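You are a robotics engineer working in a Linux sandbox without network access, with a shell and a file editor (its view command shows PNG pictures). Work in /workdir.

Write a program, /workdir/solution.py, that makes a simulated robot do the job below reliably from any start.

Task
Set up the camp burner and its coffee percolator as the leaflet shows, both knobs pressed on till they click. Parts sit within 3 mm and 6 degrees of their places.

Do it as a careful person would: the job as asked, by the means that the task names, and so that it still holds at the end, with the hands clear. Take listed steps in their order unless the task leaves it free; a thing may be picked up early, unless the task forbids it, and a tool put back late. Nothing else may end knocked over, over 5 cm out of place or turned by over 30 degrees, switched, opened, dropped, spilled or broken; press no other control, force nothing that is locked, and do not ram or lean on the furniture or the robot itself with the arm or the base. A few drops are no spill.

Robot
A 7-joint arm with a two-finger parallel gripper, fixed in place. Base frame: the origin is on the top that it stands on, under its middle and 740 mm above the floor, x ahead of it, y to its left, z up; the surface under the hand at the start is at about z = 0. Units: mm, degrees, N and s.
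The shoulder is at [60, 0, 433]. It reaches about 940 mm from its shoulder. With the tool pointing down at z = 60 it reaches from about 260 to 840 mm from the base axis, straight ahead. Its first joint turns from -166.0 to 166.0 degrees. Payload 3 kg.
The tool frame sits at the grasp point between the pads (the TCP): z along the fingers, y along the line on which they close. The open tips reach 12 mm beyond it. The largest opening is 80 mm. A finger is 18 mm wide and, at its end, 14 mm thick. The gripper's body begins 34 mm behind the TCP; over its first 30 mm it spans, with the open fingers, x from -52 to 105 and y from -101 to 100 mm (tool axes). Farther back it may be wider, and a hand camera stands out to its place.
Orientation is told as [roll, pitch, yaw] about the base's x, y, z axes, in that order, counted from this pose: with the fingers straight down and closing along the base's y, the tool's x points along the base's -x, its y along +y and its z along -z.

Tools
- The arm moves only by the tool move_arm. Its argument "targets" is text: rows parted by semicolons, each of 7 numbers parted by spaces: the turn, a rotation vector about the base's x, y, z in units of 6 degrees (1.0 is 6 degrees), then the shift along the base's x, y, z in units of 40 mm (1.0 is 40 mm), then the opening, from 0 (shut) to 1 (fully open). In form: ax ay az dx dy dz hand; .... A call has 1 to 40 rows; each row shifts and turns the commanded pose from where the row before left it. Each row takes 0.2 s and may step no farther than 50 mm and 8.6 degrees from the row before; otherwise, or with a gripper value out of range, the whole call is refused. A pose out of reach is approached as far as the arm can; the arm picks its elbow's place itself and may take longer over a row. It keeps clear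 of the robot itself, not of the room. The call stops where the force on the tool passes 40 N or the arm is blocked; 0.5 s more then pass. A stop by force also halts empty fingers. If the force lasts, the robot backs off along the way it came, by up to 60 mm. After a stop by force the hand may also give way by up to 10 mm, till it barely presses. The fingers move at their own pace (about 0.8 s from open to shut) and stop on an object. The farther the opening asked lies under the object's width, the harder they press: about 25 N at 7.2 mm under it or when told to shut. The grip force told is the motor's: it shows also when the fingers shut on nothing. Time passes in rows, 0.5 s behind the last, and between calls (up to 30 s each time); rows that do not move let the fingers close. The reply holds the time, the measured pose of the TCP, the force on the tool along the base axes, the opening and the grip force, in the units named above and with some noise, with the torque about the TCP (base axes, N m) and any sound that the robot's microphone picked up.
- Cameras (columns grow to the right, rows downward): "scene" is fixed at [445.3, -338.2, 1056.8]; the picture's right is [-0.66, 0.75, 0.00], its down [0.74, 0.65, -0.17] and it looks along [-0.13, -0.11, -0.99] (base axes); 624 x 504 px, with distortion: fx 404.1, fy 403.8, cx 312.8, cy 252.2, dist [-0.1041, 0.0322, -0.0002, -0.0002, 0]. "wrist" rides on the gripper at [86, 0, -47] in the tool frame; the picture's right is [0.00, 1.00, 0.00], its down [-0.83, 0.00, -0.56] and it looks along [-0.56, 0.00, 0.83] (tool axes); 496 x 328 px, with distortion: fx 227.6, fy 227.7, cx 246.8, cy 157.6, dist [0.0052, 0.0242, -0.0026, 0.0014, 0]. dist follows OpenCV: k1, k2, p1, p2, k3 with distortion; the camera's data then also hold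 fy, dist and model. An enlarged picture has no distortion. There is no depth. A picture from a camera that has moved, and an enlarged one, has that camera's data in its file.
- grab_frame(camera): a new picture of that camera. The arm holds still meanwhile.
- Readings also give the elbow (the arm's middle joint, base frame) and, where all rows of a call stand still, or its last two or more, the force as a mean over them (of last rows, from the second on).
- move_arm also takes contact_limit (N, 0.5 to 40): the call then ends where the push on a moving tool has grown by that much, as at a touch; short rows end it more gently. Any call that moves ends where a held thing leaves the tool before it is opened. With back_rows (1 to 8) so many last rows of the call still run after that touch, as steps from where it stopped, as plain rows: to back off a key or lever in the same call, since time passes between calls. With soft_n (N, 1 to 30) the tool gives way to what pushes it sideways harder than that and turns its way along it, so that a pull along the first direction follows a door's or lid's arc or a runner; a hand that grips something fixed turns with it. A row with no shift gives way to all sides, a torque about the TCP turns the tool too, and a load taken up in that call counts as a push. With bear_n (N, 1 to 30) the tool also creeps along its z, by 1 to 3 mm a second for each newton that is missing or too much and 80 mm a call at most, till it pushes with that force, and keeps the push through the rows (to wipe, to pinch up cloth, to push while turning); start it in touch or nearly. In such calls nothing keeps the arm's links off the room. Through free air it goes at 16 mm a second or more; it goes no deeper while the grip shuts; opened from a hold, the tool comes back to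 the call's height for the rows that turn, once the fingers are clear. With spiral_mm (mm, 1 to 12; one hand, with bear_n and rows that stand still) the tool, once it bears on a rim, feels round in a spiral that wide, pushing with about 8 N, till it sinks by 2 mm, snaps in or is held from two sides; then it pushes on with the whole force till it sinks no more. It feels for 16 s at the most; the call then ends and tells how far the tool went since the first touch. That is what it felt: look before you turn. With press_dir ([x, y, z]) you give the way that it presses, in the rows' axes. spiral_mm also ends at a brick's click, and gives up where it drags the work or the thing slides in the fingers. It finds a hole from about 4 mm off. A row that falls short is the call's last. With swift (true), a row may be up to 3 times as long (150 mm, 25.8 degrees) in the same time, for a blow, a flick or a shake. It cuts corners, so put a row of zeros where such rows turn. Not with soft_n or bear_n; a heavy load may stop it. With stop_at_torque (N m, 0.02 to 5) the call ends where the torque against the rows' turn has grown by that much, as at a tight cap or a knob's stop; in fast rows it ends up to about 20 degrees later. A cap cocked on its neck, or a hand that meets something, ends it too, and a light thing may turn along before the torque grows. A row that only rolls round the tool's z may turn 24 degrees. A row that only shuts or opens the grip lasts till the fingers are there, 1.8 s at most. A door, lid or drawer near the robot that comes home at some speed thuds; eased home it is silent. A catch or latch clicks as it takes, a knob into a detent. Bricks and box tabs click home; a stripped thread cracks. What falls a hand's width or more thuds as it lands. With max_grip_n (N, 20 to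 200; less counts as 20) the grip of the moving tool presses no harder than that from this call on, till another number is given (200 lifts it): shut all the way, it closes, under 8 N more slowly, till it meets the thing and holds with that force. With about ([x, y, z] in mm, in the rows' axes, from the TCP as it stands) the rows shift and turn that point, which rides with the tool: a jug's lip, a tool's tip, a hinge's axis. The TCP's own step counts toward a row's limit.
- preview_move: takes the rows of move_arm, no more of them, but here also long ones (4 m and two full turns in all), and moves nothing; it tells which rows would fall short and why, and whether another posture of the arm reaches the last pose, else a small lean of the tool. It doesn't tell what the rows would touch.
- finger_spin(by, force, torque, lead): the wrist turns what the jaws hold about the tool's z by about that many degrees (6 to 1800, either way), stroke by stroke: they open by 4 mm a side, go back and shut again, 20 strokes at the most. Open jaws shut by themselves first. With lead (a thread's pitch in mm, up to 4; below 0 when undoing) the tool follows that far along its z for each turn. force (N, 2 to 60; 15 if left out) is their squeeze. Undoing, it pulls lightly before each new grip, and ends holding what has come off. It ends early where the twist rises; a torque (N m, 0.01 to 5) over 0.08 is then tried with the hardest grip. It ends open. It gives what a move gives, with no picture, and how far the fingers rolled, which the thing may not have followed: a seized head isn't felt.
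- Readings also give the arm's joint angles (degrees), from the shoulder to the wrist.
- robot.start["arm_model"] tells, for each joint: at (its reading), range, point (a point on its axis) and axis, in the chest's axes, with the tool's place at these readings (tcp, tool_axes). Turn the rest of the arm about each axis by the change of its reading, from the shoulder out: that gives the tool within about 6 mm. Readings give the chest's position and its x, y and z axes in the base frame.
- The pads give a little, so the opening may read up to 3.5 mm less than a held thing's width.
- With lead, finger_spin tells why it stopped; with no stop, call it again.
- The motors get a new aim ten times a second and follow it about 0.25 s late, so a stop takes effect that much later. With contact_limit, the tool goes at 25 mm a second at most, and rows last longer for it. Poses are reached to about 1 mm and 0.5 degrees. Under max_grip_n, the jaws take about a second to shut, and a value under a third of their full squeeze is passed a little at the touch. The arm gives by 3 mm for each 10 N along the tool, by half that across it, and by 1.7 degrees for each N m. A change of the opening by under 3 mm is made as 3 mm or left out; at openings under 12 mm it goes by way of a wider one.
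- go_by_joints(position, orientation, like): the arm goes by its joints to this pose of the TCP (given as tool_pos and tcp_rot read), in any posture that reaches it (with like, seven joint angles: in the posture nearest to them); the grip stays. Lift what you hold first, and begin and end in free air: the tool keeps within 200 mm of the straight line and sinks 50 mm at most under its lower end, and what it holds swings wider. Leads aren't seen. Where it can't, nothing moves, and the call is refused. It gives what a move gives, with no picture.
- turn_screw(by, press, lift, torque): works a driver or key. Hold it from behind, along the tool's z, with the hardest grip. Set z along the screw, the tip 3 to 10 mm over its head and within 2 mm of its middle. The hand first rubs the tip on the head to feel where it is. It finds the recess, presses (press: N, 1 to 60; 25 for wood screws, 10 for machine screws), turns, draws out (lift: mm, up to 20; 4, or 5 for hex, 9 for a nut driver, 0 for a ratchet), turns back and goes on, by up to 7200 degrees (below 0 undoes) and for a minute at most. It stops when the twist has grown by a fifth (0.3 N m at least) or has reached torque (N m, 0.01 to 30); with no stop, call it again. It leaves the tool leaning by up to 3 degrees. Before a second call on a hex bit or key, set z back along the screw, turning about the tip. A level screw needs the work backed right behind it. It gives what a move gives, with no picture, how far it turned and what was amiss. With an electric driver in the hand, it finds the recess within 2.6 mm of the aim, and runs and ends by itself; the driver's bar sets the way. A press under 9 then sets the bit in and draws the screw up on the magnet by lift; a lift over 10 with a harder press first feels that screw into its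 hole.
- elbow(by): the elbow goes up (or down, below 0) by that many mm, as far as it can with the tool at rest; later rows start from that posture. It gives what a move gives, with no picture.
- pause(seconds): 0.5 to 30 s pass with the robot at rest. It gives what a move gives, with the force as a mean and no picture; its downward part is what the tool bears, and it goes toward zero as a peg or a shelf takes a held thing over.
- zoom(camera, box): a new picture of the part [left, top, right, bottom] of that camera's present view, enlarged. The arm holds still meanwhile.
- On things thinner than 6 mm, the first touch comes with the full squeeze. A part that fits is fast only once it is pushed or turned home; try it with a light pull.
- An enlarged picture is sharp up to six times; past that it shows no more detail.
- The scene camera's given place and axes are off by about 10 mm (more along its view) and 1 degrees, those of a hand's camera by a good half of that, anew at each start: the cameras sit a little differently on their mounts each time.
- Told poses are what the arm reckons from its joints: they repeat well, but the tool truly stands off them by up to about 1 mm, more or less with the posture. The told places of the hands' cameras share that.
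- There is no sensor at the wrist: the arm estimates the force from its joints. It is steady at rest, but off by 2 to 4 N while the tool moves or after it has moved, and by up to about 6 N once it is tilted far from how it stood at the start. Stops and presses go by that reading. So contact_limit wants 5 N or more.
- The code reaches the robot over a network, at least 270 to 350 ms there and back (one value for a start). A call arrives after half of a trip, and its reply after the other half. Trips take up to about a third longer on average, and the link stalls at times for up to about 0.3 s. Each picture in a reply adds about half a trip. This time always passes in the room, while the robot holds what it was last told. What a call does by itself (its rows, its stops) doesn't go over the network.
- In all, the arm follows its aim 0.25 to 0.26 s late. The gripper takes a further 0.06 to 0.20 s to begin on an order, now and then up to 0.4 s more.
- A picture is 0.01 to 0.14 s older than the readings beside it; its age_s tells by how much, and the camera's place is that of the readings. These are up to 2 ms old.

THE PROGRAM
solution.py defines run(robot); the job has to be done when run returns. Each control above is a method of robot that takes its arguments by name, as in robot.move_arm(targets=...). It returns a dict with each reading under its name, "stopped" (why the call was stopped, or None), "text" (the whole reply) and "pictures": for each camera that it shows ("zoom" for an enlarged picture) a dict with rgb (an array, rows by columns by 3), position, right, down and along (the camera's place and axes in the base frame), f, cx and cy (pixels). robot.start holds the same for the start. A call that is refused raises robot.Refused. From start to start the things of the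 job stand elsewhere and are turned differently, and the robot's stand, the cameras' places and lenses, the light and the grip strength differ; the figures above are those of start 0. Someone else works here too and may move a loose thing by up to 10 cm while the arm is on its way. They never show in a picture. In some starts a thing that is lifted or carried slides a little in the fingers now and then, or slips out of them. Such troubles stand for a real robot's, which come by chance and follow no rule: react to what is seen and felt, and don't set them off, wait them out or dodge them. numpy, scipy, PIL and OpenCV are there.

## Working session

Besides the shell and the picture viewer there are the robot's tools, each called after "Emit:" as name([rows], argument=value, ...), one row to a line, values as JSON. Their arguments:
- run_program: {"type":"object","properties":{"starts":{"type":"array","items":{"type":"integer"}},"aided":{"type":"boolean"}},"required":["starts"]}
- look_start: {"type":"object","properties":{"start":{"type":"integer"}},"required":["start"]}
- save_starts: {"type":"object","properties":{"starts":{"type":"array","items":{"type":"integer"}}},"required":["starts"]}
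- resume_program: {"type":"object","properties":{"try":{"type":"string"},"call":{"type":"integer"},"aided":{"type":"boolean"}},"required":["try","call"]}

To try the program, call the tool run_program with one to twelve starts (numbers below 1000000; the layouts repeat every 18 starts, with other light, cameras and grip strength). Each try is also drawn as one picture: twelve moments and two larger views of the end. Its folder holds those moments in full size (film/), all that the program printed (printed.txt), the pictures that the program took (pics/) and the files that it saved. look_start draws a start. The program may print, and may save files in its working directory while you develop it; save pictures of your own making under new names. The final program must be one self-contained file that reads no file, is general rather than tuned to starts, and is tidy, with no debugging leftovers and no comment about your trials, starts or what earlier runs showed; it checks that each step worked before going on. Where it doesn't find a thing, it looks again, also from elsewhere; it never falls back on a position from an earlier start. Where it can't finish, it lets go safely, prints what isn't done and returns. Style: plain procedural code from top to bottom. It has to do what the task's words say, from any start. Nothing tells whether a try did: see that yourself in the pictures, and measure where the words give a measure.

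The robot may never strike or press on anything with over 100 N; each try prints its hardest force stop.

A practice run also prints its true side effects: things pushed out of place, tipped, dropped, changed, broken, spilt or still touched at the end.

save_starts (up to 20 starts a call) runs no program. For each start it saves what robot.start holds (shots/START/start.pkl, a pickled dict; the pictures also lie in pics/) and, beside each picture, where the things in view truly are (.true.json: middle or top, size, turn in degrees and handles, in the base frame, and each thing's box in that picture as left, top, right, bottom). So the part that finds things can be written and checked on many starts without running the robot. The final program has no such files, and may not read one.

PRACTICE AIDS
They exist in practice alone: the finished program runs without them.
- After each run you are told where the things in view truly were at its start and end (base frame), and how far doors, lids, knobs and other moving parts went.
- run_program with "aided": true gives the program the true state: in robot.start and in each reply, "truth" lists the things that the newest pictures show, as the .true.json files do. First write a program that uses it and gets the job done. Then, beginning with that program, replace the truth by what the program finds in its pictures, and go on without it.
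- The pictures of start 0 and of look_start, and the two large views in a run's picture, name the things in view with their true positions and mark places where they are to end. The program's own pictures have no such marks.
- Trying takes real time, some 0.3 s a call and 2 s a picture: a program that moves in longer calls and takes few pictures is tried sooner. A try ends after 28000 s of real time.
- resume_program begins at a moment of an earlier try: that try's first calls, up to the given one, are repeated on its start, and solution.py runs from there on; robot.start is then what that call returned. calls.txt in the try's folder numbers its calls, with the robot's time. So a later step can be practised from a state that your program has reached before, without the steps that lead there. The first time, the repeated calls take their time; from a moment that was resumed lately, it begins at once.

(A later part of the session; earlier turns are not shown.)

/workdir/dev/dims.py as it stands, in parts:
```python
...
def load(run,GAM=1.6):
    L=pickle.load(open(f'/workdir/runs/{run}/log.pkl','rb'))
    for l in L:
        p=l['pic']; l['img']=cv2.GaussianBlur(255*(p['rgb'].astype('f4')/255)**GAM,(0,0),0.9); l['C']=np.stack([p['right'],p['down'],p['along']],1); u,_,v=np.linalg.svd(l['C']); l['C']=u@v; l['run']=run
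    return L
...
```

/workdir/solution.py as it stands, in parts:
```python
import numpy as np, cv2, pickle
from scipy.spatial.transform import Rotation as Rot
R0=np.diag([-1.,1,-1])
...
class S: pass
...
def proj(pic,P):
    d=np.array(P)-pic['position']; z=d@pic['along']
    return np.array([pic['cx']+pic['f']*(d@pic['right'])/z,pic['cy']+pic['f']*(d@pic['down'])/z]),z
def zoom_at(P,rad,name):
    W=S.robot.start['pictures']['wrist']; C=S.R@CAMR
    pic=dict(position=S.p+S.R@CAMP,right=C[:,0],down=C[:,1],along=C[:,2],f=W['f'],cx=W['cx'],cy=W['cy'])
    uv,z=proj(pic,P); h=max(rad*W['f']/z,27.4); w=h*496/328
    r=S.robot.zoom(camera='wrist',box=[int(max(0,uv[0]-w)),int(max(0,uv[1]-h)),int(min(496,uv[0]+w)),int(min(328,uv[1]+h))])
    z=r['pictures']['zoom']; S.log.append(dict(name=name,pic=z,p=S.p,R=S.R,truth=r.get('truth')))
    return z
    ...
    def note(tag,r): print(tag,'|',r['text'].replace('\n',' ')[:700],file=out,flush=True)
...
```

View /workdir/tmp/a.png

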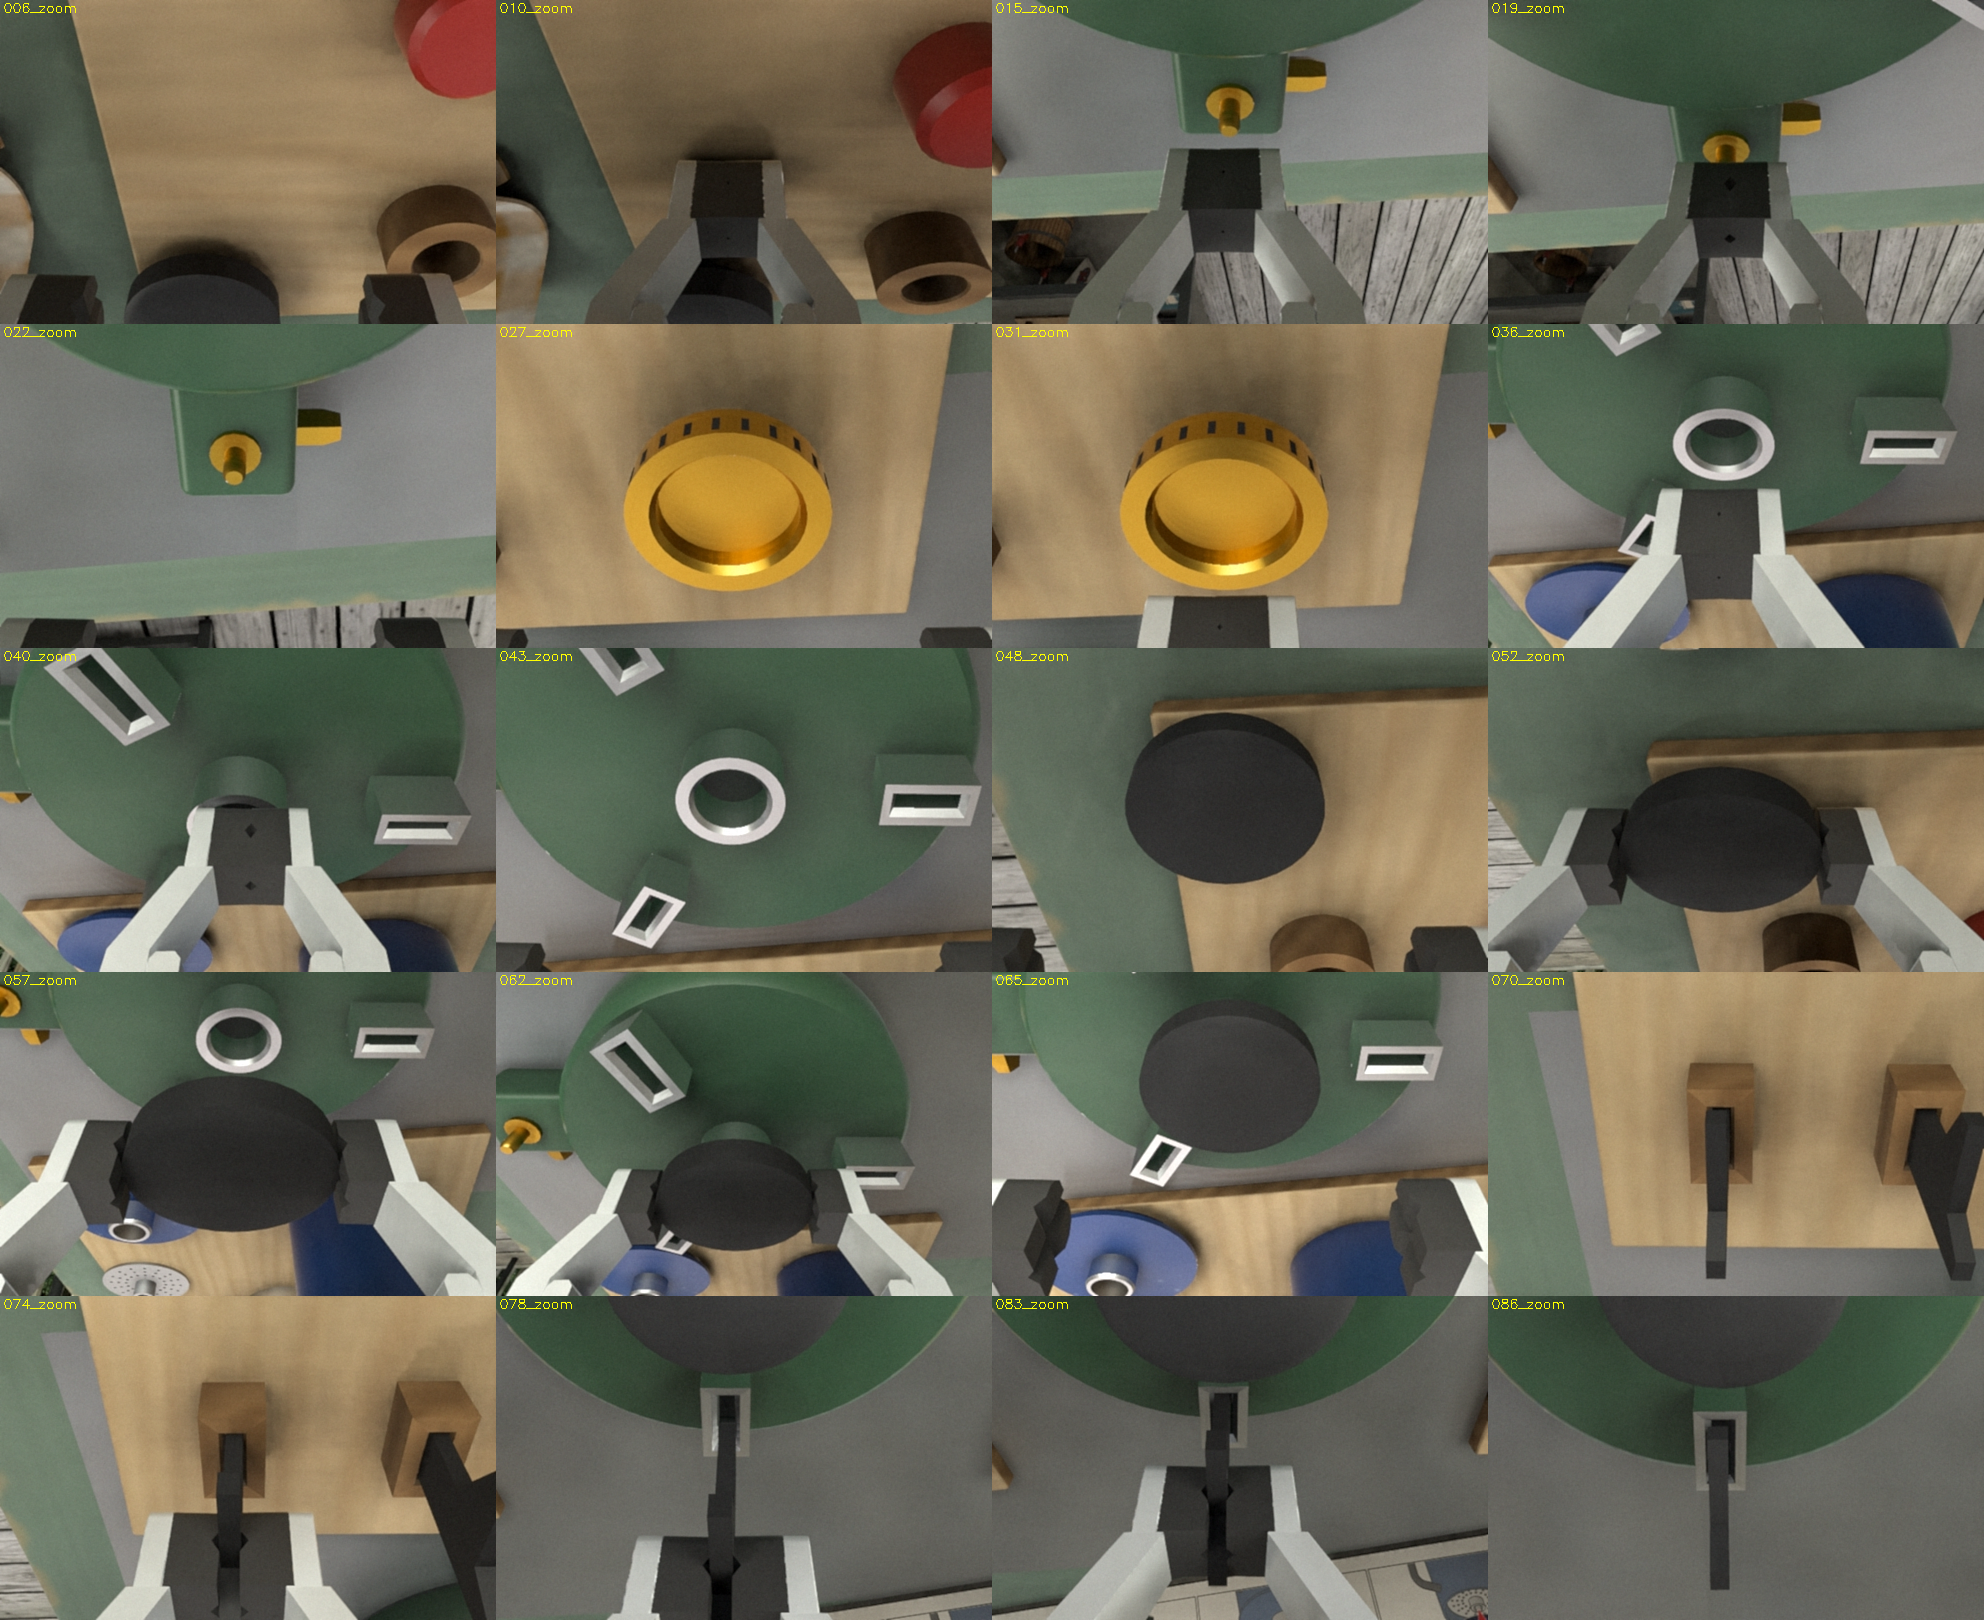

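```bash
cd /workdir
mkdir -p src; cat > src/a_geometry.py <<'E'
"""Sets up the camp burner and its percolator.

Every thing is found by matching the edges of its shape in the hand camera's pictures.
Poses are 4 x 4 matrices in mm; a part's frame has its origin in the middle of its foot.
"""
from types import SimpleNamespace

import cv2
import numpy as np
from scipy.spatial.transform import Rotation

S = SimpleNamespace()


# ---------------------------------------------------------------- geometry

def turn(x=0.0, y=0.0, z=0.0):
    pose = np.eye(4)
    pose[:3, :3] = Rotation.from_rotvec(np.radians([x, y, z])).as_matrix()
    return pose


def shift(x=0.0, y=0.0, z=0.0):
    pose = np.eye(4)
    pose[:3, 3] = x, y, z
    return pose


def apply(pose, points):
    return np.asarray(points) @ pose[:3, :3].T + pose[:3, 3]


def unit(vectors):
    return vectors / np.maximum(np.linalg.norm(vectors, axis=-1, keepdims=True), 1e-9)


def moved(pose, step):
    """The pose shifted by step[:3] and turned about its own origin by step[3:] (degrees)."""
    result = turn(*step[3:]) @ pose
    result[:3, 3] = pose[:3, 3] + step[:3]
    return result


def difference(start, end):
    """The step for which moved(start, step) is end; also for stacks of poses."""
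    spin = Rotation.from_matrix(end[..., :3, :3] @ np.swapaxes(start[..., :3, :3], -1, -2))
    return np.concatenate([end[..., :3, 3] - start[..., :3, 3], np.degrees(spin.as_rotvec())], -1)


def distance(start, end):
    return np.linalg.norm(end[..., :3, 3] - start[..., :3, 3], axis=-1)


def tilt(pose):
    return np.degrees(np.arccos(np.clip(pose[..., 2, 2], -1, 1)))


def heading(pose):
    return np.degrees(np.arctan2(pose[1, 0] - pose[0, 1], pose[0, 0] + pose[1, 1]))


def upright(pose):
    return shift(*pose[:3, 3]) @ turn(z=heading(pose))


def lattice(xs, ys, zs):
    return np.stack(np.meshgrid(xs, ys, zs, indexing='ij'), -1).reshape(-1, 3).astype(float)


def spaced(start, end, spacing):
    """Evenly spread points along a segment, without its ends."""
    count = int(np.linalg.norm(end - start) / spacing + 0.63)
    return start + (np.arange(count)[:, None] + 0.5) / max(count, 1) * (end - start)


def circle(radius, height, spacing):
    angles = np.linspace(0, 2 * np.pi, max(8, int(2 * np.pi * radius / spacing)), endpoint=False)
    return np.stack([radius * np.cos(angles), radius * np.sin(angles), np.full(len(angles), height)], 1)


def loop(corners):
    return list(zip(corners, np.roll(corners, -1, 0)))


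DOWN = turn(y=180)
E
cat > src/b_models.py <<'E'


# ---------------------------------------------------------------- the shapes of the things

def stencil(polygon):
    """A polygon as a mask of quarter millimetres, shrunk by one of them."""
    low = polygon.min(0) - 1
    mask = np.zeros(np.ceil((polygon.max(0) + 1 - low) * 4).astype(int)[::-1], np.uint8)
    cv2.fillPoly(mask, [np.round((polygon - low) * 64).astype(np.int32)], 1, shift=4)
    return low, cv2.erode(mask, np.ones((3, 3), np.uint8)) > 0


def covers(solid, across, up):
    low, mask = solid['stencil']
    column = np.clip((across - low[0]) * 4 + 0.5, 0, mask.shape[1] - 1).astype(np.int32)
    row = np.clip((up - low[1]) * 4 + 0.5, 0, mask.shape[0] - 1).astype(np.int32)
    return mask[row, column]


def turned(profile, rims=(), walls=(), frame=np.eye(4)):
    """A round solid from (radius, height) pairs; rims and walls number those that show as edges."""
    profile = np.array(profile, float)
    filled = np.where([True, False] & (profile == 0), -1, profile)
    return dict(form='turned', corners=profile, rims=rims, walls=walls, frame=frame, stencil=stencil(filled))


def slab(polygon, half, frame=np.eye(4), drawn=True):
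    """A flat solid from (x, z) corners that reaches half its thickness to either side."""
    polygon = np.array(polygon, float)
    front, back = np.insert(polygon, 1, half, 1), np.insert(polygon, 1, -half, 1)
    segments = loop(front) + loop(back) + list(zip(front, back)) if drawn else []
    return dict(form='slab', corners=polygon, half=half, segments=segments, frame=frame, stencil=stencil(polygon))


def block(x0, x1, half, z0, z1, frame=np.eye(4), drawn=False):
    return slab([(x0, z0), (x1, z0), (x1, z1), (x0, z1)], half, frame, drawn)


def rectangle(half_x, half_y, height, frame=np.eye(4)):
    corners = np.array([(-1, -1, 1), (1, -1, 1), (1, 1, 1), (-1, 1, 1)]) * [half_x, half_y, height]
    return dict(form='lines', segments=loop(corners.astype(float)), frame=frame)


SLOTS = [turn(z=angle) @ shift(x=51) for angle in (90, 210, 330)]
VALVE = shift(y=-90)
SHEET = turn(x=60) @ shift(y=150)
SHAPES = {
    'burner': [
        turned([(0, 0), (72, 0), (72, 18), (66, 32), (0, 32)]),
        turned([(14, 32), (14, 48), (10.75, 48), (9.45, 46.5), (9.45, 32)], (1, 2, 3)),
        turned([(0, 24), (7, 24), (7, 26), (2.5, 26), (2.5, 36), (0, 36)], (2,), (3,), VALVE),
        block(-16, 16, 19, 0, 24, shift(y=-89)),
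        *[block(-12, 12, 6.5, 32, 48, slot) for slot in SLOTS],
        *[rectangle(*half, 48, slot) for slot in SLOTS for half in ((12, 6.5), (9.85, 3.85))]],
    'gas knob': [turned([(0, 0), (14, 0), (14, 14), (12, 16), (0, 16)], (1, 2, 3), (1,))],
    'burner head': [turned([(0, 0), (9, 0), (9, 16), (24, 16), (24, 26), (18.4, 26), (16.9, 24.3), (16.9, 19),
                            (0, 19)], (3, 4, 5, 6, 7), (3,))],
    'burner cap': [turned([(0, 0), (16, 0), (16, 6), (25, 6), (25, 13.7), (22, 16), (0, 16)], (3, 4), (3,))],
    'support': [slab([(-8, 0), (8, 0), (8, 54), (3, 54), (-1.5, 44), (-23, 44), (-23, 39), (-8, 30)], 2)],
    'pot': [
        turned([(0, 0), (47.6, 0), (43, 120), (41.2, 120), (40, 118.5), (44.6, 3), (31, 3), (31, 10), (28.2, 10),
                (25.7, 7), (25.7, 3), (0, 3)], (1, 2, 3), (1,)),
        slab([(43, 109), (76, 109), (84, 101), (82, 48), (46, 33), (46, 44), (72, 55), (73, 99), (43, 99)], 5),
        slab([(-43, 120), (-62, 120), (-45, 75)], 8, drawn=False)],
    'pump stem': [turned([(0, 0), (25, 0), (25, 3), (3.5, 13.5), (3.5, 67), (8, 67), (8, 70), (3.5, 70), (3.5, 119),
                          (2.5, 120), (0, 120)], (1, 2, 6, 8), (3, 7))],
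    'basket': [turned([(3.9, 0), (35, 0), (35, 38), (32.4, 38), (32.4, 2), (7, 2), (7, 36), (5.2, 36), (3.9, 34.7)],
                      (1, 2, 3, 6, 7), (1, 5))],
    'spreader plate': [turned([(3.9, 0), (35, 0), (35, 2.5), (8.5, 2.5), (8.5, 12), (5.4, 12), (3.9, 10.5)],
                              (1, 2, 3, 4, 5), (3,))],
    'lid': [turned([(0, 0), (39, 0), (39, 6), (45, 6), (45, 8.5), (12, 10), (12, 22), (9.8, 22), (8.5, 20.5),
                    (8.5, 10), (0, 10)], (3, 4, 6, 7), (5,))],
    'lid knob': [turned([(0, 0), (8, 0), (8, 10), (17.7, 10), (17.7, 13), (17, 20), (12, 24.5), (0, 26)],
                        (3, 5), (3, 4))],
    'holder': [block(-13, 13, 7, 0, 15)],
    'leaflet': [
        slab([(-150, 0), (150, 0), (0, -130)], 210, SHEET @ turn(z=90), drawn=False),
        rectangle(210, 150, 0, SHEET)],
}


def surface(solids, spacing):
    """Points spread over the faces of solids."""
    points = []
    for solid in solids:
        if solid['form'] == 'lines':
            continue
        rim = np.vstack([solid['corners']] + [spaced(a, b, spacing) for a, b in loop(solid['corners'])])
        if solid['form'] == 'turned':
            own = np.vstack([circle(radius, height, spacing) for radius, height in rim])
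        else:
            half, low, high = solid['half'], rim.min(0), rim.max(0)
            faces = lattice(np.arange(low[0], high[0], spacing), [-half, half], np.arange(low[1], high[1], spacing))
            own = np.vstack([faces[covers(solid, faces[:, 0], faces[:, 2])]]
                            + [np.insert(rim, 1, y, 1) for y in np.linspace(-half, half, int(2 * half / spacing) + 2)])
        points.append(apply(solid['frame'], own))
    return np.vstack(points)


def outline(solids, eye, spacing):
    """Points and directions of the edges that solids may show to an eye."""
    points, directions = [], []
    for solid in solids:
        segments, pieces = list(solid.get('segments', [])), []
        if solid['form'] == 'turned':
            x, y, z = apply(np.linalg.inv(solid['frame']), eye)
            for index in solid['rims']:
                ring = circle(*solid['corners'][index], spacing)
                pieces.append((ring, unit(np.cross([0, 0, 1], ring))))
            for index in solid['walls']:
                (r0, z0), (r1, z1) = solid['corners'][index:index + 2]
                cosine = (r0 + (r1 - r0) * (z - z0) / (z1 - z0)) / max(np.hypot(x, y), 1e-9)
                for angle in np.arctan2(y, x) + np.array([1, -1]) * np.arccos(cosine) if abs(cosine) < 1 else []:
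                    c, s = np.cos(angle), np.sin(angle)
                    segments.append(np.array([[r0 * c, r0 * s, z0], [r1 * c, r1 * s, z1]]))
        for start, end in segments:
            line = spaced(start, end, spacing)
            pieces.append((line, np.tile(unit(end - start), (len(line), 1))))
        for own, along in pieces:
            points.append(apply(solid['frame'], own))
            directions.append(along @ solid['frame'][:3, :3].T)
    return np.vstack(points), np.vstack(directions)


RAY = np.concatenate([np.arange(0.3, 6, 0.45), np.arange(6, 40, 1.0), np.arange(40, 200, 2.0)]).astype(np.float32)


def hidden(solids, pose, points, eye):
    """Which points the solids, standing at a pose, hide from an eye."""
    rays = unit(eye - points)
    result = np.zeros(len(points), bool)
    for solid in solids:
        if solid['form'] == 'lines':
            continue
        inverse = np.linalg.inv(pose @ solid['frame'])
        starts, ways = apply(inverse, points), rays @ inverse[:3, :3].T
        nearest = starts - ways * np.minimum((starts * ways).sum(1, keepdims=True), 0)
        size = np.hypot(np.linalg.norm(solid['corners'], axis=1).max(), solid.get('half', 0))
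        near = np.flatnonzero((np.linalg.norm(nearest, axis=1) < size) & ~result)
        x, y, z = [starts[near, i, None].astype(np.float32) + ways[near, i, None].astype(np.float32) * RAY
                   for i in range(3)]
        if solid['form'] == 'turned':
            result[near] = covers(solid, np.hypot(x, y), z).any(1)
        else:
            result[near] = (covers(solid, x, z) & (np.abs(y) < solid['half'] - 0.2)).any(1)
    return result


def kind(name):
    return name.rstrip(' 0123456789')


SKINS = {name: surface(solids, 12 if name == 'leaflet' else 6) for name, solids in SHAPES.items()}
E
cat > src/c_arm.py <<'E'


# ---------------------------------------------------------------- the arm's reach and room

# Boxes round the hand in the tool's axes: x from, x to, half width, z from, z to.
HAND = [(-21, 21, 101, -110, -34), (-52, -20, 15, -84, -45), (20, 113, 14, -110, -60), (80, 105, 14, -60, -48),
        (-35, 35, 88, -152, -110), (-46, 46, 46, -260, -110)]
# Boxes round a finger: half its breadth, its thickness from the pad outward, z from, z to.
FINGER = [(9, 14.5, -5.5, 12), (10, 20, -14, -5.5), (10.5, 24.5, -34, -14)]
BOARD = 8.0
ROOMY = 30.0


def read_arm(start):
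    model, chest = start['arm_model'], np.array(start['chest position'])
    S.rest, S.limits = np.radians(model['at']), np.radians(model['range'])
    S.pivots, S.axes = np.array(model['point']) + chest, unit(np.array(model['axis']))
    S.rest_tool = shift(*(model['tcp'] + chest))
    S.rest_tool[:3, :3] = Rotation.from_matrix(np.array(model['tool_axes']).T).as_matrix()
    S.base = S.pivots[0] * [1, 1, 0]
    column = turned([(0, 100), (76, 100), (72, 160), (60, 240), (70, 380), (70, 480), (0, 480)], frame=shift(*S.base))
    S.body = surface([column, block(-100, 60, 95, 100, 150)], 12)
    S.stand = surface([block(-200, 150, 175, 75, 100, shift(y=25))], 12)


def forward(joints):
    """Tool poses, joint places and joint axes for rows of joint angles."""
    chain = np.tile(np.eye(4), (len(joints), 1, 1))
    link = chain.copy()
    places, axes = [], []
    for angles, pivot, axis in zip((joints - S.rest).T, S.pivots, S.axes):
        places.append(chain[:, :3, :3] @ pivot + chain[:, :3, 3])
        axes.append(chain[:, :3, :3] @ axis)
        link[:, :3, :3] = Rotation.from_rotvec(np.outer(angles, axis)).as_matrix()
        link[:, :3, 3] = pivot - link[:, :3, :3] @ pivot
        chain = chain @ link
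    return chain @ S.rest_tool, np.stack(places, 1), np.stack(axes, 1)


def solve(tools, joints=None):
    """Joint angles for tool poses, elbow up or near the given ones, and by how many mm they miss."""
    low, high = S.limits[:, 0] + 0.05, S.limits[:, 1] - 0.05
    low[3] = 0.66
    if joints is None:
        joints = np.tile([0, 0.5, 0, 2.1, 0, 0.55, 0], (len(tools), 1))
        joints[:, 0] = np.arctan2(tools[:, 1, 3] - S.base[1], tools[:, 0, 3] - S.base[0])
        middle = S.limits[6].mean()
        spin = joints[:, 0] - np.arctan2(-tools[:, 0, 1], tools[:, 1, 1])
        joints[:, 6] = (spin - middle + np.pi) % (2 * np.pi) - np.pi + middle
    joints = np.clip(np.broadcast_to(joints, (len(tools), 7)), low, high)
    ease = np.array([1, 1, 0.5, 1, 0.6, 1, 1])
    for _ in range(30):
        reached, places, axes = forward(joints)
        error = difference(reached, tools) * np.repeat([1 / 300, np.pi / 180], 3)
        effect = np.concatenate([np.cross(axes, reached[:, None, :3, 3] - places) / 300, axes], 2) * ease[:, None]
        effort = np.linalg.solve(effect.transpose(0, 2, 1) @ effect + 1e-3 * np.eye(6), error[:, :, None])
        step = (effect @ effort)[:, :, 0] * ease
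        joints = np.clip(joints + step / np.maximum(1, np.abs(step).max(1, keepdims=True) / 0.3), low, high)
    return joints, 300 * np.linalg.norm(error, axis=1)


def strain(joints):
    """A cost for postures near the joints' limits or with a swung elbow."""
    spare = np.degrees(np.minimum(joints - S.limits[:, 0], S.limits[:, 1] - joints))
    spare[:, 3] = np.minimum(spare[:, 3], np.degrees(joints[:, 3]) - 36)
    return (np.clip(1 - spare / [15, 15, 15, 12, 15, 12, 25], 0, 1) ** 2).sum(1) * 3 + joints[:, 2] ** 2


def obstacles(without=()):
    """Points on everything that is known to stand in the room."""
    return np.vstack([S.body, S.stand] + [apply(pose, SKINS[kind(name)]) for name, pose in S.things.items()
                                          if name not in without])


def hand_room(tools, width, points):
    """The gap between the hand at each pose and the points."""
    boxes = [(x0, x1, -half, half, z0, z1) for x0, x1, half, z0, z1 in HAND]
    boxes += [(-half, half, width / 2, width / 2 + thick, z0, z1) for half, thick, z0, z1 in FINGER]
    room = np.full(len(tools), ROOMY)
    points = points.astype(np.float32)
    for index, tool in enumerate(tools.astype(np.float32)):
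        x, y, z = tool[:3, :3].T @ (points - tool[:3, 3]).T
        near = (x > -52 - ROOMY) & (x < 113 + ROOMY) & (np.abs(y) < 101 + ROOMY) & (z < 12 + ROOMY) & (z > -290)
        if near.any():
            own = np.stack([x[near], np.abs(y[near]), z[near]])
            limits = np.array(boxes, np.float32).reshape(-1, 3, 2, 1)
            outside = np.maximum(np.maximum(limits[:, :, 0] - own, own - limits[:, :, 1]), 0)
            room[index] = min(ROOMY, np.sqrt((outside ** 2).sum(1).min()))
    return room


def floor_room(tools):
    """The gap between the hand's body and the boards."""
    corners = np.vstack([lattice((x0, x1), (-half, half), (z0, z1)) for x0, x1, half, z0, z1 in HAND])
    return (tools[:, 2, :3] @ corners.T).min(1) + tools[:, 2, 3] - BOARD


def arm_room(joints):
    """The gap between the forearm and the things that stand high."""
    points = obstacles()[len(S.body):]
    points = points[points[:, 2] > 95]
    _, places, axes = forward(joints)
    elbow, wrist = places[:, 3], places[:, 5]
    balls = [wrist + share * (elbow - wrist) for share in (0, 0.2, 0.4, 0.6, 0.8, 1)]
    balls += [wrist + share * (elbow - wrist) + side * axes[:, 5] for share in (0, 0.2) for side in (-60, 60)]
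    return cKDTree(points).query(np.stack(balls, 1))[0].min(1) - 65


def load_room(tools, points):
    """The gap between the held part and the points or the boards."""
    skin = SKINS[kind(S.held)]
    radius, top = np.hypot(skin[:, 0], skin[:, 1]).max(), skin[:, 2].max()
    room = []
    for pose in tools @ S.grip:
        x, y, z = pose[:3, :3].T @ (points - pose[:3, 3]).T
        gap = np.maximum(np.hypot(x, y) - radius, np.maximum(-z, z - top)).min()
        room.append(min(gap, (skin @ pose[2, :3]).min() + pose[2, 3] - BOARD))
    return np.array(room)


def free_room(tools, joints):
    """The least gap round the arm, the hand and what it holds, in free air."""
    points = obstacles([S.held])
    gaps = [hand_room(tools, S.width, points), floor_room(tools), arm_room(joints), tools[:, 2, 3] - 15 - BOARD]
    return np.min(gaps + ([load_room(tools, points)] if S.held else []), 0)


# ---------------------------------------------------------------- moving

def take_readings(reply):
    S.tool = shift(*reply['tool_pos'])
    S.tool[:3, :3] = Rotation.from_euler('xyz', reply['tcp_rot'], degrees=True).as_matrix() @ DOWN[:3, :3]
    S.joints, S.width = np.radians(reply['joint angles']), reply['gripper_width']
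    S.force = np.array(reply['ft_force'])
    S.clicked = S.clicked or 'click' in reply['text']
    if reply['stopped'] or distance(S.tool, S.aim) > 12:
        S.aim = S.tool
    return not reply['stopped']


def as_rows(poses):
    steps = difference(np.array([S.aim, *poses[:-1]]), np.array(poses))
    return ';'.join(' '.join(f'{value:.5f}' for value in (*step[3:] / 6, *step[:3] / 40, S.opening / 80))
                    for step in steps)


def follow(poses, **options):
    """Runs one row to each pose; False if the arm was stopped."""
    for first in range(0, len(poses), 40):
        part = poses[first:first + 40]
        rows = as_rows(part)
        S.aim = part[-1]
        if not take_readings(S.robot.move_arm(targets=rows, **options)):
            return False
    return True


def line(start, end, pace):
    step = difference(start, end)
    count = int(max(np.linalg.norm(step[:3]), np.linalg.norm(step[3:]) * 4) / pace) + 1
    return [moved(start, step * (index + 1) / count) for index in range(count)]


def glide(goal, pace=8.0):
    """A short straight move, and a moment for the arm to come to rest."""
    return follow(line(S.aim, goal, pace) + [goal] * 2)


def feel(goal, limit=6.0, pace=3.0):
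    """A slow straight move that ends at a touch; False if it touched."""
    return follow(line(S.aim, goal, pace), contact_limit=limit)


def set_opening(width):
    S.opening = float(np.clip(width, 0, 80))
    return follow([S.aim])


def routes(goal):
    """Joint paths to a tool pose: the direct one, then over ever higher points."""
    ends = np.array([S.tool, goal])
    start, end = S.joints, solve(goal[None])[0][0]
    yield [start, end]
    outward = ends[:, :3, 3] * [1, 1, 0] - S.base
    to_easy_reach = unit(outward) * 470 - outward
    for level in np.arange(ends[:, 2, 3].min() + 25, ends[:, 2, 3].max() + 300, 30):
        for pull in (0, 0.35, 0.8):
            over = ends.copy()
            over[:, 2, 3] = np.maximum(over[:, 2, 3], level)
            over[:, :3, 3] += pull * to_easy_reach
            yield [start, *solve(over, np.array([start, end]))[0], end]


def plan_route(goal):
    """The lowest route that keeps its distance from everything, as poses one row apart; else None."""
    best, best_lack = None, 12.0
    for corners in routes(goal):
        joints = np.vstack([np.linspace(a, b, int(np.abs(b - a).max() / 0.02) + 2)
                            for a, b in zip(corners, corners[1:])])
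        tools = forward(joints)[0]
        steps = difference(tools[:-1], tools[1:])
        gone = np.cumsum([0, *np.maximum(np.linalg.norm(steps[:, :3], axis=1), 3 * np.linalg.norm(steps[:, 3:], axis=1))])
        marks = np.linspace(0, gone[-1], int(gone[-1] / 10) + 2)
        joints = np.stack([np.interp(marks, gone, column) for column in joints.T], 1)
        tools = forward(joints)[0]
        room = free_room(tools, joints)
        wanted = np.minimum(20, np.minimum(room[0] + 0.15 * marks, room[-1] + 0.15 * marks[::-1]))
        lack = np.max(np.where(room < 0.5 * wanted, 99, wanted - room))
        if lack < best_lack - 1:
            best, best_lack = (tools, room), lack
        if lack < 1:
            break
    if best is None:
        return None
    tools, room = best
    offsets = np.linspace(difference(tools[0], S.aim), difference(tools[-1], goal), len(tools))
    tools = [moved(tool, offset) for tool, offset in zip(tools, offsets)]
    poses, index = [], 0
    while index < len(tools) - 1:
        in_the_open = 1 < index < len(tools) - 4 and room[index:index + 4].min() > 18
        index += 2 if in_the_open else 1
        poses.append(tools[index])
    return poses + [goal] * 2


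def travel(goal):
    """Takes the hand through free air to a tool pose; False if it didn't get there."""
    for _ in range(2):
        poses = plan_route(goal)
        note('travel', goal[:3, 3].round(), poses and len(poses))  #dev
        if poses is None or not follow(poses):
            return False
        miss = difference(S.tool, goal)
        if np.abs(miss).max() < 2:
            return True
        S.aim = S.tool
    return False
E
cat > src/d_vision.py <<'E'


# ---------------------------------------------------------------- pictures

def told_camera(picture):
    pose = shift(*picture['position'])
    axes = np.stack([picture['right'], picture['down'], picture['along']], 1)
    pose[:3, :3] = Rotation.from_matrix(axes).as_matrix()
    return pose


def make_view(picture, on_hand):
    """A picture without distortion and in nearly linear light, with its camera's data."""
    rgb, centre = np.asarray(picture['rgb']), np.array([picture['cx'], picture['cy']])
    lens = np.array([[picture['f'], 0, centre[0]], [0, picture.get('fy', picture['f']), centre[1]], [0, 0, 1]])
    if np.any(picture.get('dist')):
        plain = np.array([[picture['f'], 0, centre[0]], [0, picture['f'], centre[1]], [0, 0, 1]])
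        maps = cv2.initUndistortRectifyMap(lens, np.array(picture['dist']), None, plain, rgb.shape[1::-1], cv2.CV_32F)
        rgb = cv2.remap(rgb, *maps, cv2.INTER_CUBIC, borderMode=cv2.BORDER_REPLICATE)
    light = cv2.GaussianBlur((rgb.astype(np.float32) / 255) ** 1.8, (0, 0), 0.9)
    view = SimpleNamespace(rgb=rgb, light=light, told=told_camera(picture), f=picture['f'], centre=centre,
                           size=np.array(rgb.shape[1::-1]), on_hand=on_hand, width=S.width, maps={})
    view.tool = view.told @ np.linalg.inv(S.mount)
    view.load = (S.held, view.tool @ S.grip) if S.held and on_hand else None
    view.number = S.count  #dev
    return view


def camera(view):
    return view.told @ S.mount_error if view.on_hand else view.told


def project(view, points):
    """Pixels and depths of points."""
    own = apply(np.linalg.inv(camera(view)), points)
    depth = np.maximum(own[..., 2:], 1)
    return own[..., :2] / depth * view.f + view.centre, depth[..., 0]


def inside(view, pixels):
    return ((pixels > 3) & (pixels < view.size - 4)).all(-1)


def snapshot(name='wrist'):
    return make_view(S.robot.grab_frame(camera=name)['pictures'][name], name == 'wrist')


def close_up(points, margin):
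    """An enlarged picture of the hand camera that holds the points and so many mm round them."""
    lens = S.robot.start['pictures']['wrist']
    size = np.array(lens['rgb'].shape[1::-1])
    own = apply(np.linalg.inv(S.tool @ S.mount @ S.mount_error), points)
    depth = np.maximum(own[:, 2:], 20)
    pixels = np.clip(own[:, :2] / depth * lens['f'] + [lens['cx'], lens['cy']], 0, size)
    span = np.ptp(pixels, axis=0) + 2 * margin * lens['f'] / np.median(depth)
    span = np.round(size * np.clip((span / size).max(), 1 / 6, 1))
    corner = np.round(np.clip((pixels.min(0) + pixels.max(0) - span) / 2, 0, size - span))
    box = [int(value) for value in (*corner, *(corner + span))]
    return make_view(S.robot.zoom(camera='wrist', box=box)['pictures']['zoom'], True)


FINGER_SHAPE = [slab([(-1.5, 13.5), (16, 13.5), (16, -5), (26, -22), (26, -34), (9, -34), (9, -20), (-1.5, -7)],
                     10.5, turn(z=90), drawn=False)]


def in_sight(view, name, pose, points):
    """Which points of a thing neither it, nor other things, nor the fingers hide."""
    eye = camera(view)[:3, 3]
    screens = [(SHAPES[kind(name)], pose)]
    screens += [(SHAPES[kind(other)], at) for other, at in S.things.items()
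                if other not in (name, S.held) and distance(at, pose) < 250]
    if view.on_hand:
        screens += [(FINGER_SHAPE, view.tool @ turn(z=side) @ shift(y=view.width / 2)) for side in (0, 180)]
    if view.load and view.load[0] != name:
        screens.append((SHAPES[kind(view.load[0])], view.load[1]))
    seen = inside(view, project(view, points)[0])
    for solids, at in screens:
        if seen.any():
            seen[seen] = ~hidden(solids, at, points[seen], eye)
    return seen


def visible_edges(view, name, pose, pixels_apart):
    """Points and directions, in a thing's own frame, of its edges that a view should show."""
    eye = apply(np.linalg.inv(pose), camera(view)[:3, 3])
    points, directions = outline(SHAPES[kind(name)], eye, max(0.7, pixels_apart * np.linalg.norm(eye) / view.f))
    seen = in_sight(view, name, pose, apply(pose, points))
    return points[seen], directions[seen]


def edge_pixels(view, pose, points, directions):
    """Pixels, normals in the picture and depths of a thing's edge points."""
    pixels, depth = project(view, apply(pose, points))
    along = unit(project(view, apply(pose, points + 0.05 * directions))[0] - pixels)
    return pixels, along[:, ::-1] * [-1, 1], depth


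# ---------------------------------------------------------------- matching edges

def nearest_edges(view, pixels, normals, reach):
    """How many pixels along its normal each point lies from an edge, and how clear that edge is (0 to 1)."""
    steps = np.arange(-int(reach) - 3, int(reach) + 4, dtype=np.float32)
    profile = 0
    for aside in (-1.5, 0, 1.5):
        at = (pixels + aside * normals[:, ::-1] * [-1, 1])[:, None] + normals[:, None] * steps[:, None]
        profile += cv2.remap(view.light, at.astype(np.float32), None, cv2.INTER_LINEAR, borderMode=cv2.BORDER_REPLICATE)
    slope = np.linalg.norm(profile[:, 2:] - profile[:, :-2], axis=2)
    before, middle, after = slope[:, :-2], slope[:, 1:-1], slope[:, 2:]
    contrast = middle / np.sqrt(np.linalg.norm(profile[:, 2:-2], axis=2) + 0.1)
    clear = np.clip((contrast - 0.02) / 0.08, 0, 1.5) * ((middle >= before) & (middle > after))
    best = np.arange(len(pixels)), (clear * np.exp(-0.5 * (steps[2:-2] / (0.6 * reach)) ** 2)).argmax(1)
    bend = np.minimum(before[best] - 2 * middle[best] + after[best], -1e-6)
    offsets = steps[2:-2][best[1]] + np.clip(0.5 * (before[best] - after[best]) / bend, -0.5, 0.5)
    return offsets, np.minimum(clear[best], 1)


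def edge_maps(view, scale):
    """For twelve directions, how near each pixel of the reduced picture is to an edge across it."""
    if scale not in view.maps:
        image = cv2.resize(view.light, None, fx=1 / scale, fy=1 / scale, interpolation=cv2.INTER_AREA)
        dx, dy = (cv2.Sobel(image, cv2.CV_32F, *order) for order in ((1, 0), (0, 1)))
        norm = 1.8 * (3 * np.linalg.norm(image, axis=2) + 0.1)
        xx, xy, yy = ((a * b).sum(2) / norm for a, b in ((dx, dx), (dx, dy), (dy, dy)))
        maps = []
        for angle in np.arange(12) * np.pi / 12:
            c, s = float(np.cos(angle)), float(np.sin(angle))
            across = np.sqrt(np.abs(c * c * xx + 2 * c * s * xy + s * s * yy))
            along = np.sqrt(np.abs(s * s * xx - 2 * c * s * xy + c * c * yy))
            strength = np.maximum(across - 2 * along - 0.01, 0)
            maps.append(np.pad(cv2.GaussianBlur(strength / (strength + 0.05), (0, 0), 0.7), 1))
        view.maps[scale] = np.array(maps)
    return view.maps[scale]


def sweep(view, name, pose, offsets, pitch):
    """How well a thing's edges match with it shifted by each offset; these lie so many mm apart."""
    depth = project(view, pose[:3, 3])[1]
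    scale = max(1, int(0.8 * pitch * view.f / depth + 0.5))
    points, directions = visible_edges(view, name, pose, max(3, 2 * scale))
    if len(points) < 8:
        return np.zeros(len(offsets))
    maps = edge_maps(view, scale)
    normals = edge_pixels(view, pose, points, directions)[1]
    layers = np.round(np.arctan2(normals[:, 1], normals[:, 0]) * 12 / np.pi).astype(int) % 12
    pixels = (project(view, apply(pose, points) + offsets[:, None])[0] + 0.5) / scale + 1
    column, row = (np.clip(pixels[..., i], 0, maps.shape[2 - i] - 1).astype(np.int32) for i in (0, 1))
    return maps[layers, row, column].mean(1)


def fit(view, name, pose, spread, reach, axes=np.eye(3)):
    """Draws a thing's edges onto those of a view, from a reach of so many mm down to a pixel or two.

    spread tells how far the pose may be off: mm along, then degrees about the given axes.
    Returns the pose, the share of its edges that were found, and the information on the pose.
    """
    frame = np.kron(np.eye(2), axes)
    prior, start = frame @ np.diag(1 / np.square(spread, dtype=float)) @ frame.T, pose
    reach = max(reach * view.f / project(view, pose[:3, 3])[1], 2)
    for index, pixel_reach in enumerate([*np.geomspace(reach, 2, 8), 2, 2]):
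        if index % 4 == 0:
            points, directions = visible_edges(view, name, pose, 4)
            if len(points) < 12:
                return start, 0.0, np.zeros((6, 6))
        pixels, normals, depth = edge_pixels(view, pose, points, directions)
        offsets, clear = nearest_edges(view, pixels, normals, pixel_reach)
        slant = (normals * (pixels - view.centre)).sum(1, keepdims=True) / view.f
        push = np.hstack([normals, -slant]) @ camera(view)[:3, :3].T * (view.f / depth)[:, None]
        effect = np.hstack([push, np.radians(np.cross(points @ pose[:3, :3].T, push))])
        weights = clear / (1 + (2.5 * offsets / pixel_reach) ** 2) ** 2 / pixel_reach ** 2
        information = effect.T @ (effect * weights[:, None])
        pull = effect.T @ (weights * offsets) + prior @ difference(pose, start)
        pose = moved(pose, np.linalg.solve(information + prior, pull))
    return pose, float(np.mean(clear * np.exp(-0.5 * offsets ** 2))), information
E
sed -i 's/^from scipy.spatial.transform import Rotation/from scipy.spatial import cKDTree\nfrom scipy.spatial.transform import Rotation/' src/a_geometry.py
cat > build.py <<'E'
#!/usr/bin/env python3
"""build.py final | build.py [dev files...]"""
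import sys,glob,re
src=''.join(open(f).read() for f in sorted(glob.glob('/workdir/src/*.py')))
if sys.argv[1:]==['final']:
    src=''.join(l for l in src.splitlines(True) if not l.rstrip().endswith('#dev'))
else:
    src+='\n'+''.join(open('/workdir/dev/'+f).read()+'\n' for f in ['hooks.py']+sys.argv[1:])
open('/workdir/solution.py','w').write(src); compile(src,'solution.py','exec'); print(len(src.splitlines()),'lines')
E
chmod +x build.py; df -h /workdir | tail -1; python3 -c "import scipy,cv2,numpy,sys;print(scipy.__version__,cv2.__version__,numpy.__version__,sys.version)"; cat runs/011_start12/pics/006_zoom.json
```

```text
/dev/vda        252G  1.6G   80G   2% /
1.16.1 4.12.0 2.3.5 3.13.15 (main, Aug  5 2026, 12:25:43) [GCC 15.3.0]
{"position": [-6.3, -249.3, 118.8], "right": [0.6444, -0.7647, 0.002], "down": [-0.6324, -0.5314, 0.5638], "along": [-0.4301, -0.3645, -0.8259], "f": 534.6, "cx": 250.3, "cy": 106.8, "age_s": 0.051}
```

```bash
cd /workdir; wc -l src/*; ls -la build.py; python3 - <<'E'
import pickle,json,numpy as np
for s in range(18):
    st=pickle.load(open(f'shots/{s}/start.pkl','rb')); c=st['pictures']['scene']; w=st['pictures']['wrist']
    aim=c['position']-c['along']*c['position'][2]/c['along'][2]
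    T=json.load(open(f'shots/{s}/pics/000_scene.true.json'))+json.load(open(f'shots/{s}/pics/000_wrist.true.json'))
    b=[t for t in T if t['name']=='camp burner']; l=[t for t in T if t['name']=='percolator leaflet']
    print(s,aim[:2].round(),b and (np.array(b[0]['centre'])-aim)[:2].round(),'rho',np.hypot(aim[0]-60,aim[1]).round(),'cam',c['position'].round(),'tool',np.round(st['tool_pos']), 'leaf',l and l[0]['centre'][:2])
E
```

```text
   86 src/a_geometry.py
  153 src/b_models.py
  237 src/c_arm.py
  173 src/d_vision.py
  649 total
-rwxr-xr-x 1 agent agent 494 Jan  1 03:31 build.py
Traceback (most recent call last):
  File "<stdin>", line 5, in <module>
TypeError: unsupported operand type(s) for +: 'dict' and 'dict'
```

```bash
cd /workdir; cat > dev/truths.py <<'E'
import json,pickle,numpy as np
def things(s):
    T=[]
    for c in ('scene','wrist'):
        d=json.load(open(f'/workdir/shots/{s}/pics/000_{c}.true.json')); T+=d['things']
    return T
E
python3 - <<'E'
import sys; sys.path.insert(0,'dev')
from truths import *
for s in range(18):
    st=pickle.load(open(f'shots/{s}/start.pkl','rb')); c=st['pictures']['scene']; w=st['pictures']['wrist']
    aim=c['position']-c['along']*c['position'][2]/c['along'][2]
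    T=things(s)
    b=[t for t in T if t['name']=='camp burner']; l=[t for t in T if t['name']=='percolator leaflet']
    print(s,aim[:2].round(),b and (np.array(b[0]['centre'])-aim)[:2].round(),'rho',np.hypot(aim[0]-60,aim[1]).round(),'cam',c['position'].round(),'tool',np.round(st['tool_pos']), 'leaf',l and l[0]['centre'][:2])
E
```

```text
0 [ 307. -461.] [-130.  -26.] rho 523.0 cam [ 445. -338. 1057.] tool [-105. -425.  272.] leaf [-132.0, -503.0]
1 [549.  99.] [-43.  58.] rho 499.0 cam [ 835.  114. 1016.] tool [485.  21. 295.] leaf []
2 [ 506. -330.] [-47. 126.] rho 555.0 cam [ 330. -489. 1012.] tool [536. -45. 268.] leaf [396.0, 88.0]
3 [ 194. -461.] [-52. -28.] rho 480.0 cam [ 508. -440.  999.] tool [  33. -430.  269.] leaf [-139.0, -576.0]
4 [ 457. -173.] [ -2. -42.] rho 433.0 cam [ 669.  159. 1365.] tool [ 479. -119.  265.] leaf [184.0, -394.0]
5 [ 290. -421.] [-76. -64.] rho 480.0 cam [ 481. -495. 1109.] tool [ 446. -191.  325.] leaf []
6 [ 517. -310.] [-63. 107.] rho 552.0 cam [ 613. -507. 1053.] tool [ 211. -441.  354.] leaf []
7 [ 402. -105.] [ 81. -79.] rho 358.0 cam [ 820.  178. 1420.] tool [482.  61. 298.] leaf []
8 [ 199. -427.] [-54. -58.] rho 449.0 cam [ 639. -473. 1390.] tool [ 185. -418.  295.] leaf [-149.0, -585.0]
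9 [ 297. -428.] [-98. -52.] rho 490.0 cam [ 486. -525. 1057.] tool [ 257. -442.  305.] leaf [-119.0, -488.0]
10 [ 250. -502.] [-61.   5.] rho 537.0 cam [435. 250. 744.] tool [ 185. -427.  328.] leaf [-124.0, -480.0]
11 [ 247. -374.] [ -97. -107.] rho 418.0 cam [ 437. -507. 1054.] tool [-124. -428.  322.] leaf [-139.0, -364.0]
12 [ 175. -556.] [-13.  63.] rho 568.0 cam [ 299. -790. 1019.] tool [ 317. -312.  332.] leaf [423.0, -266.0]
13 [ 549. -320.] [-70. 142.] rho 585.0 cam [ 502. -451. 1088.] tool [471. 116. 294.] leaf [508.0, 75.0]
14 [ 516. -298.] [-55.  83.] rho 544.0 cam [ 864. -563. 1313.] tool [ 470. -220.  273.] leaf [505.0, 140.0]
15 [506. -77.] [ -19. -116.] rho 453.0 cam [ 736.    0. 1020.] tool [ 353. -368.  334.] leaf [310.0, -471.0]
16 [ 243. -459.] [-98. -26.] rho 494.0 cam [ 461. -643. 1026.] tool [ 223. -362.  335.] leaf []
17 [ 218. -575.] [-60.  76.] rho 596.0 cam [ -71. -768.  981.] tool [  87. -453.  295.] leaf []
```

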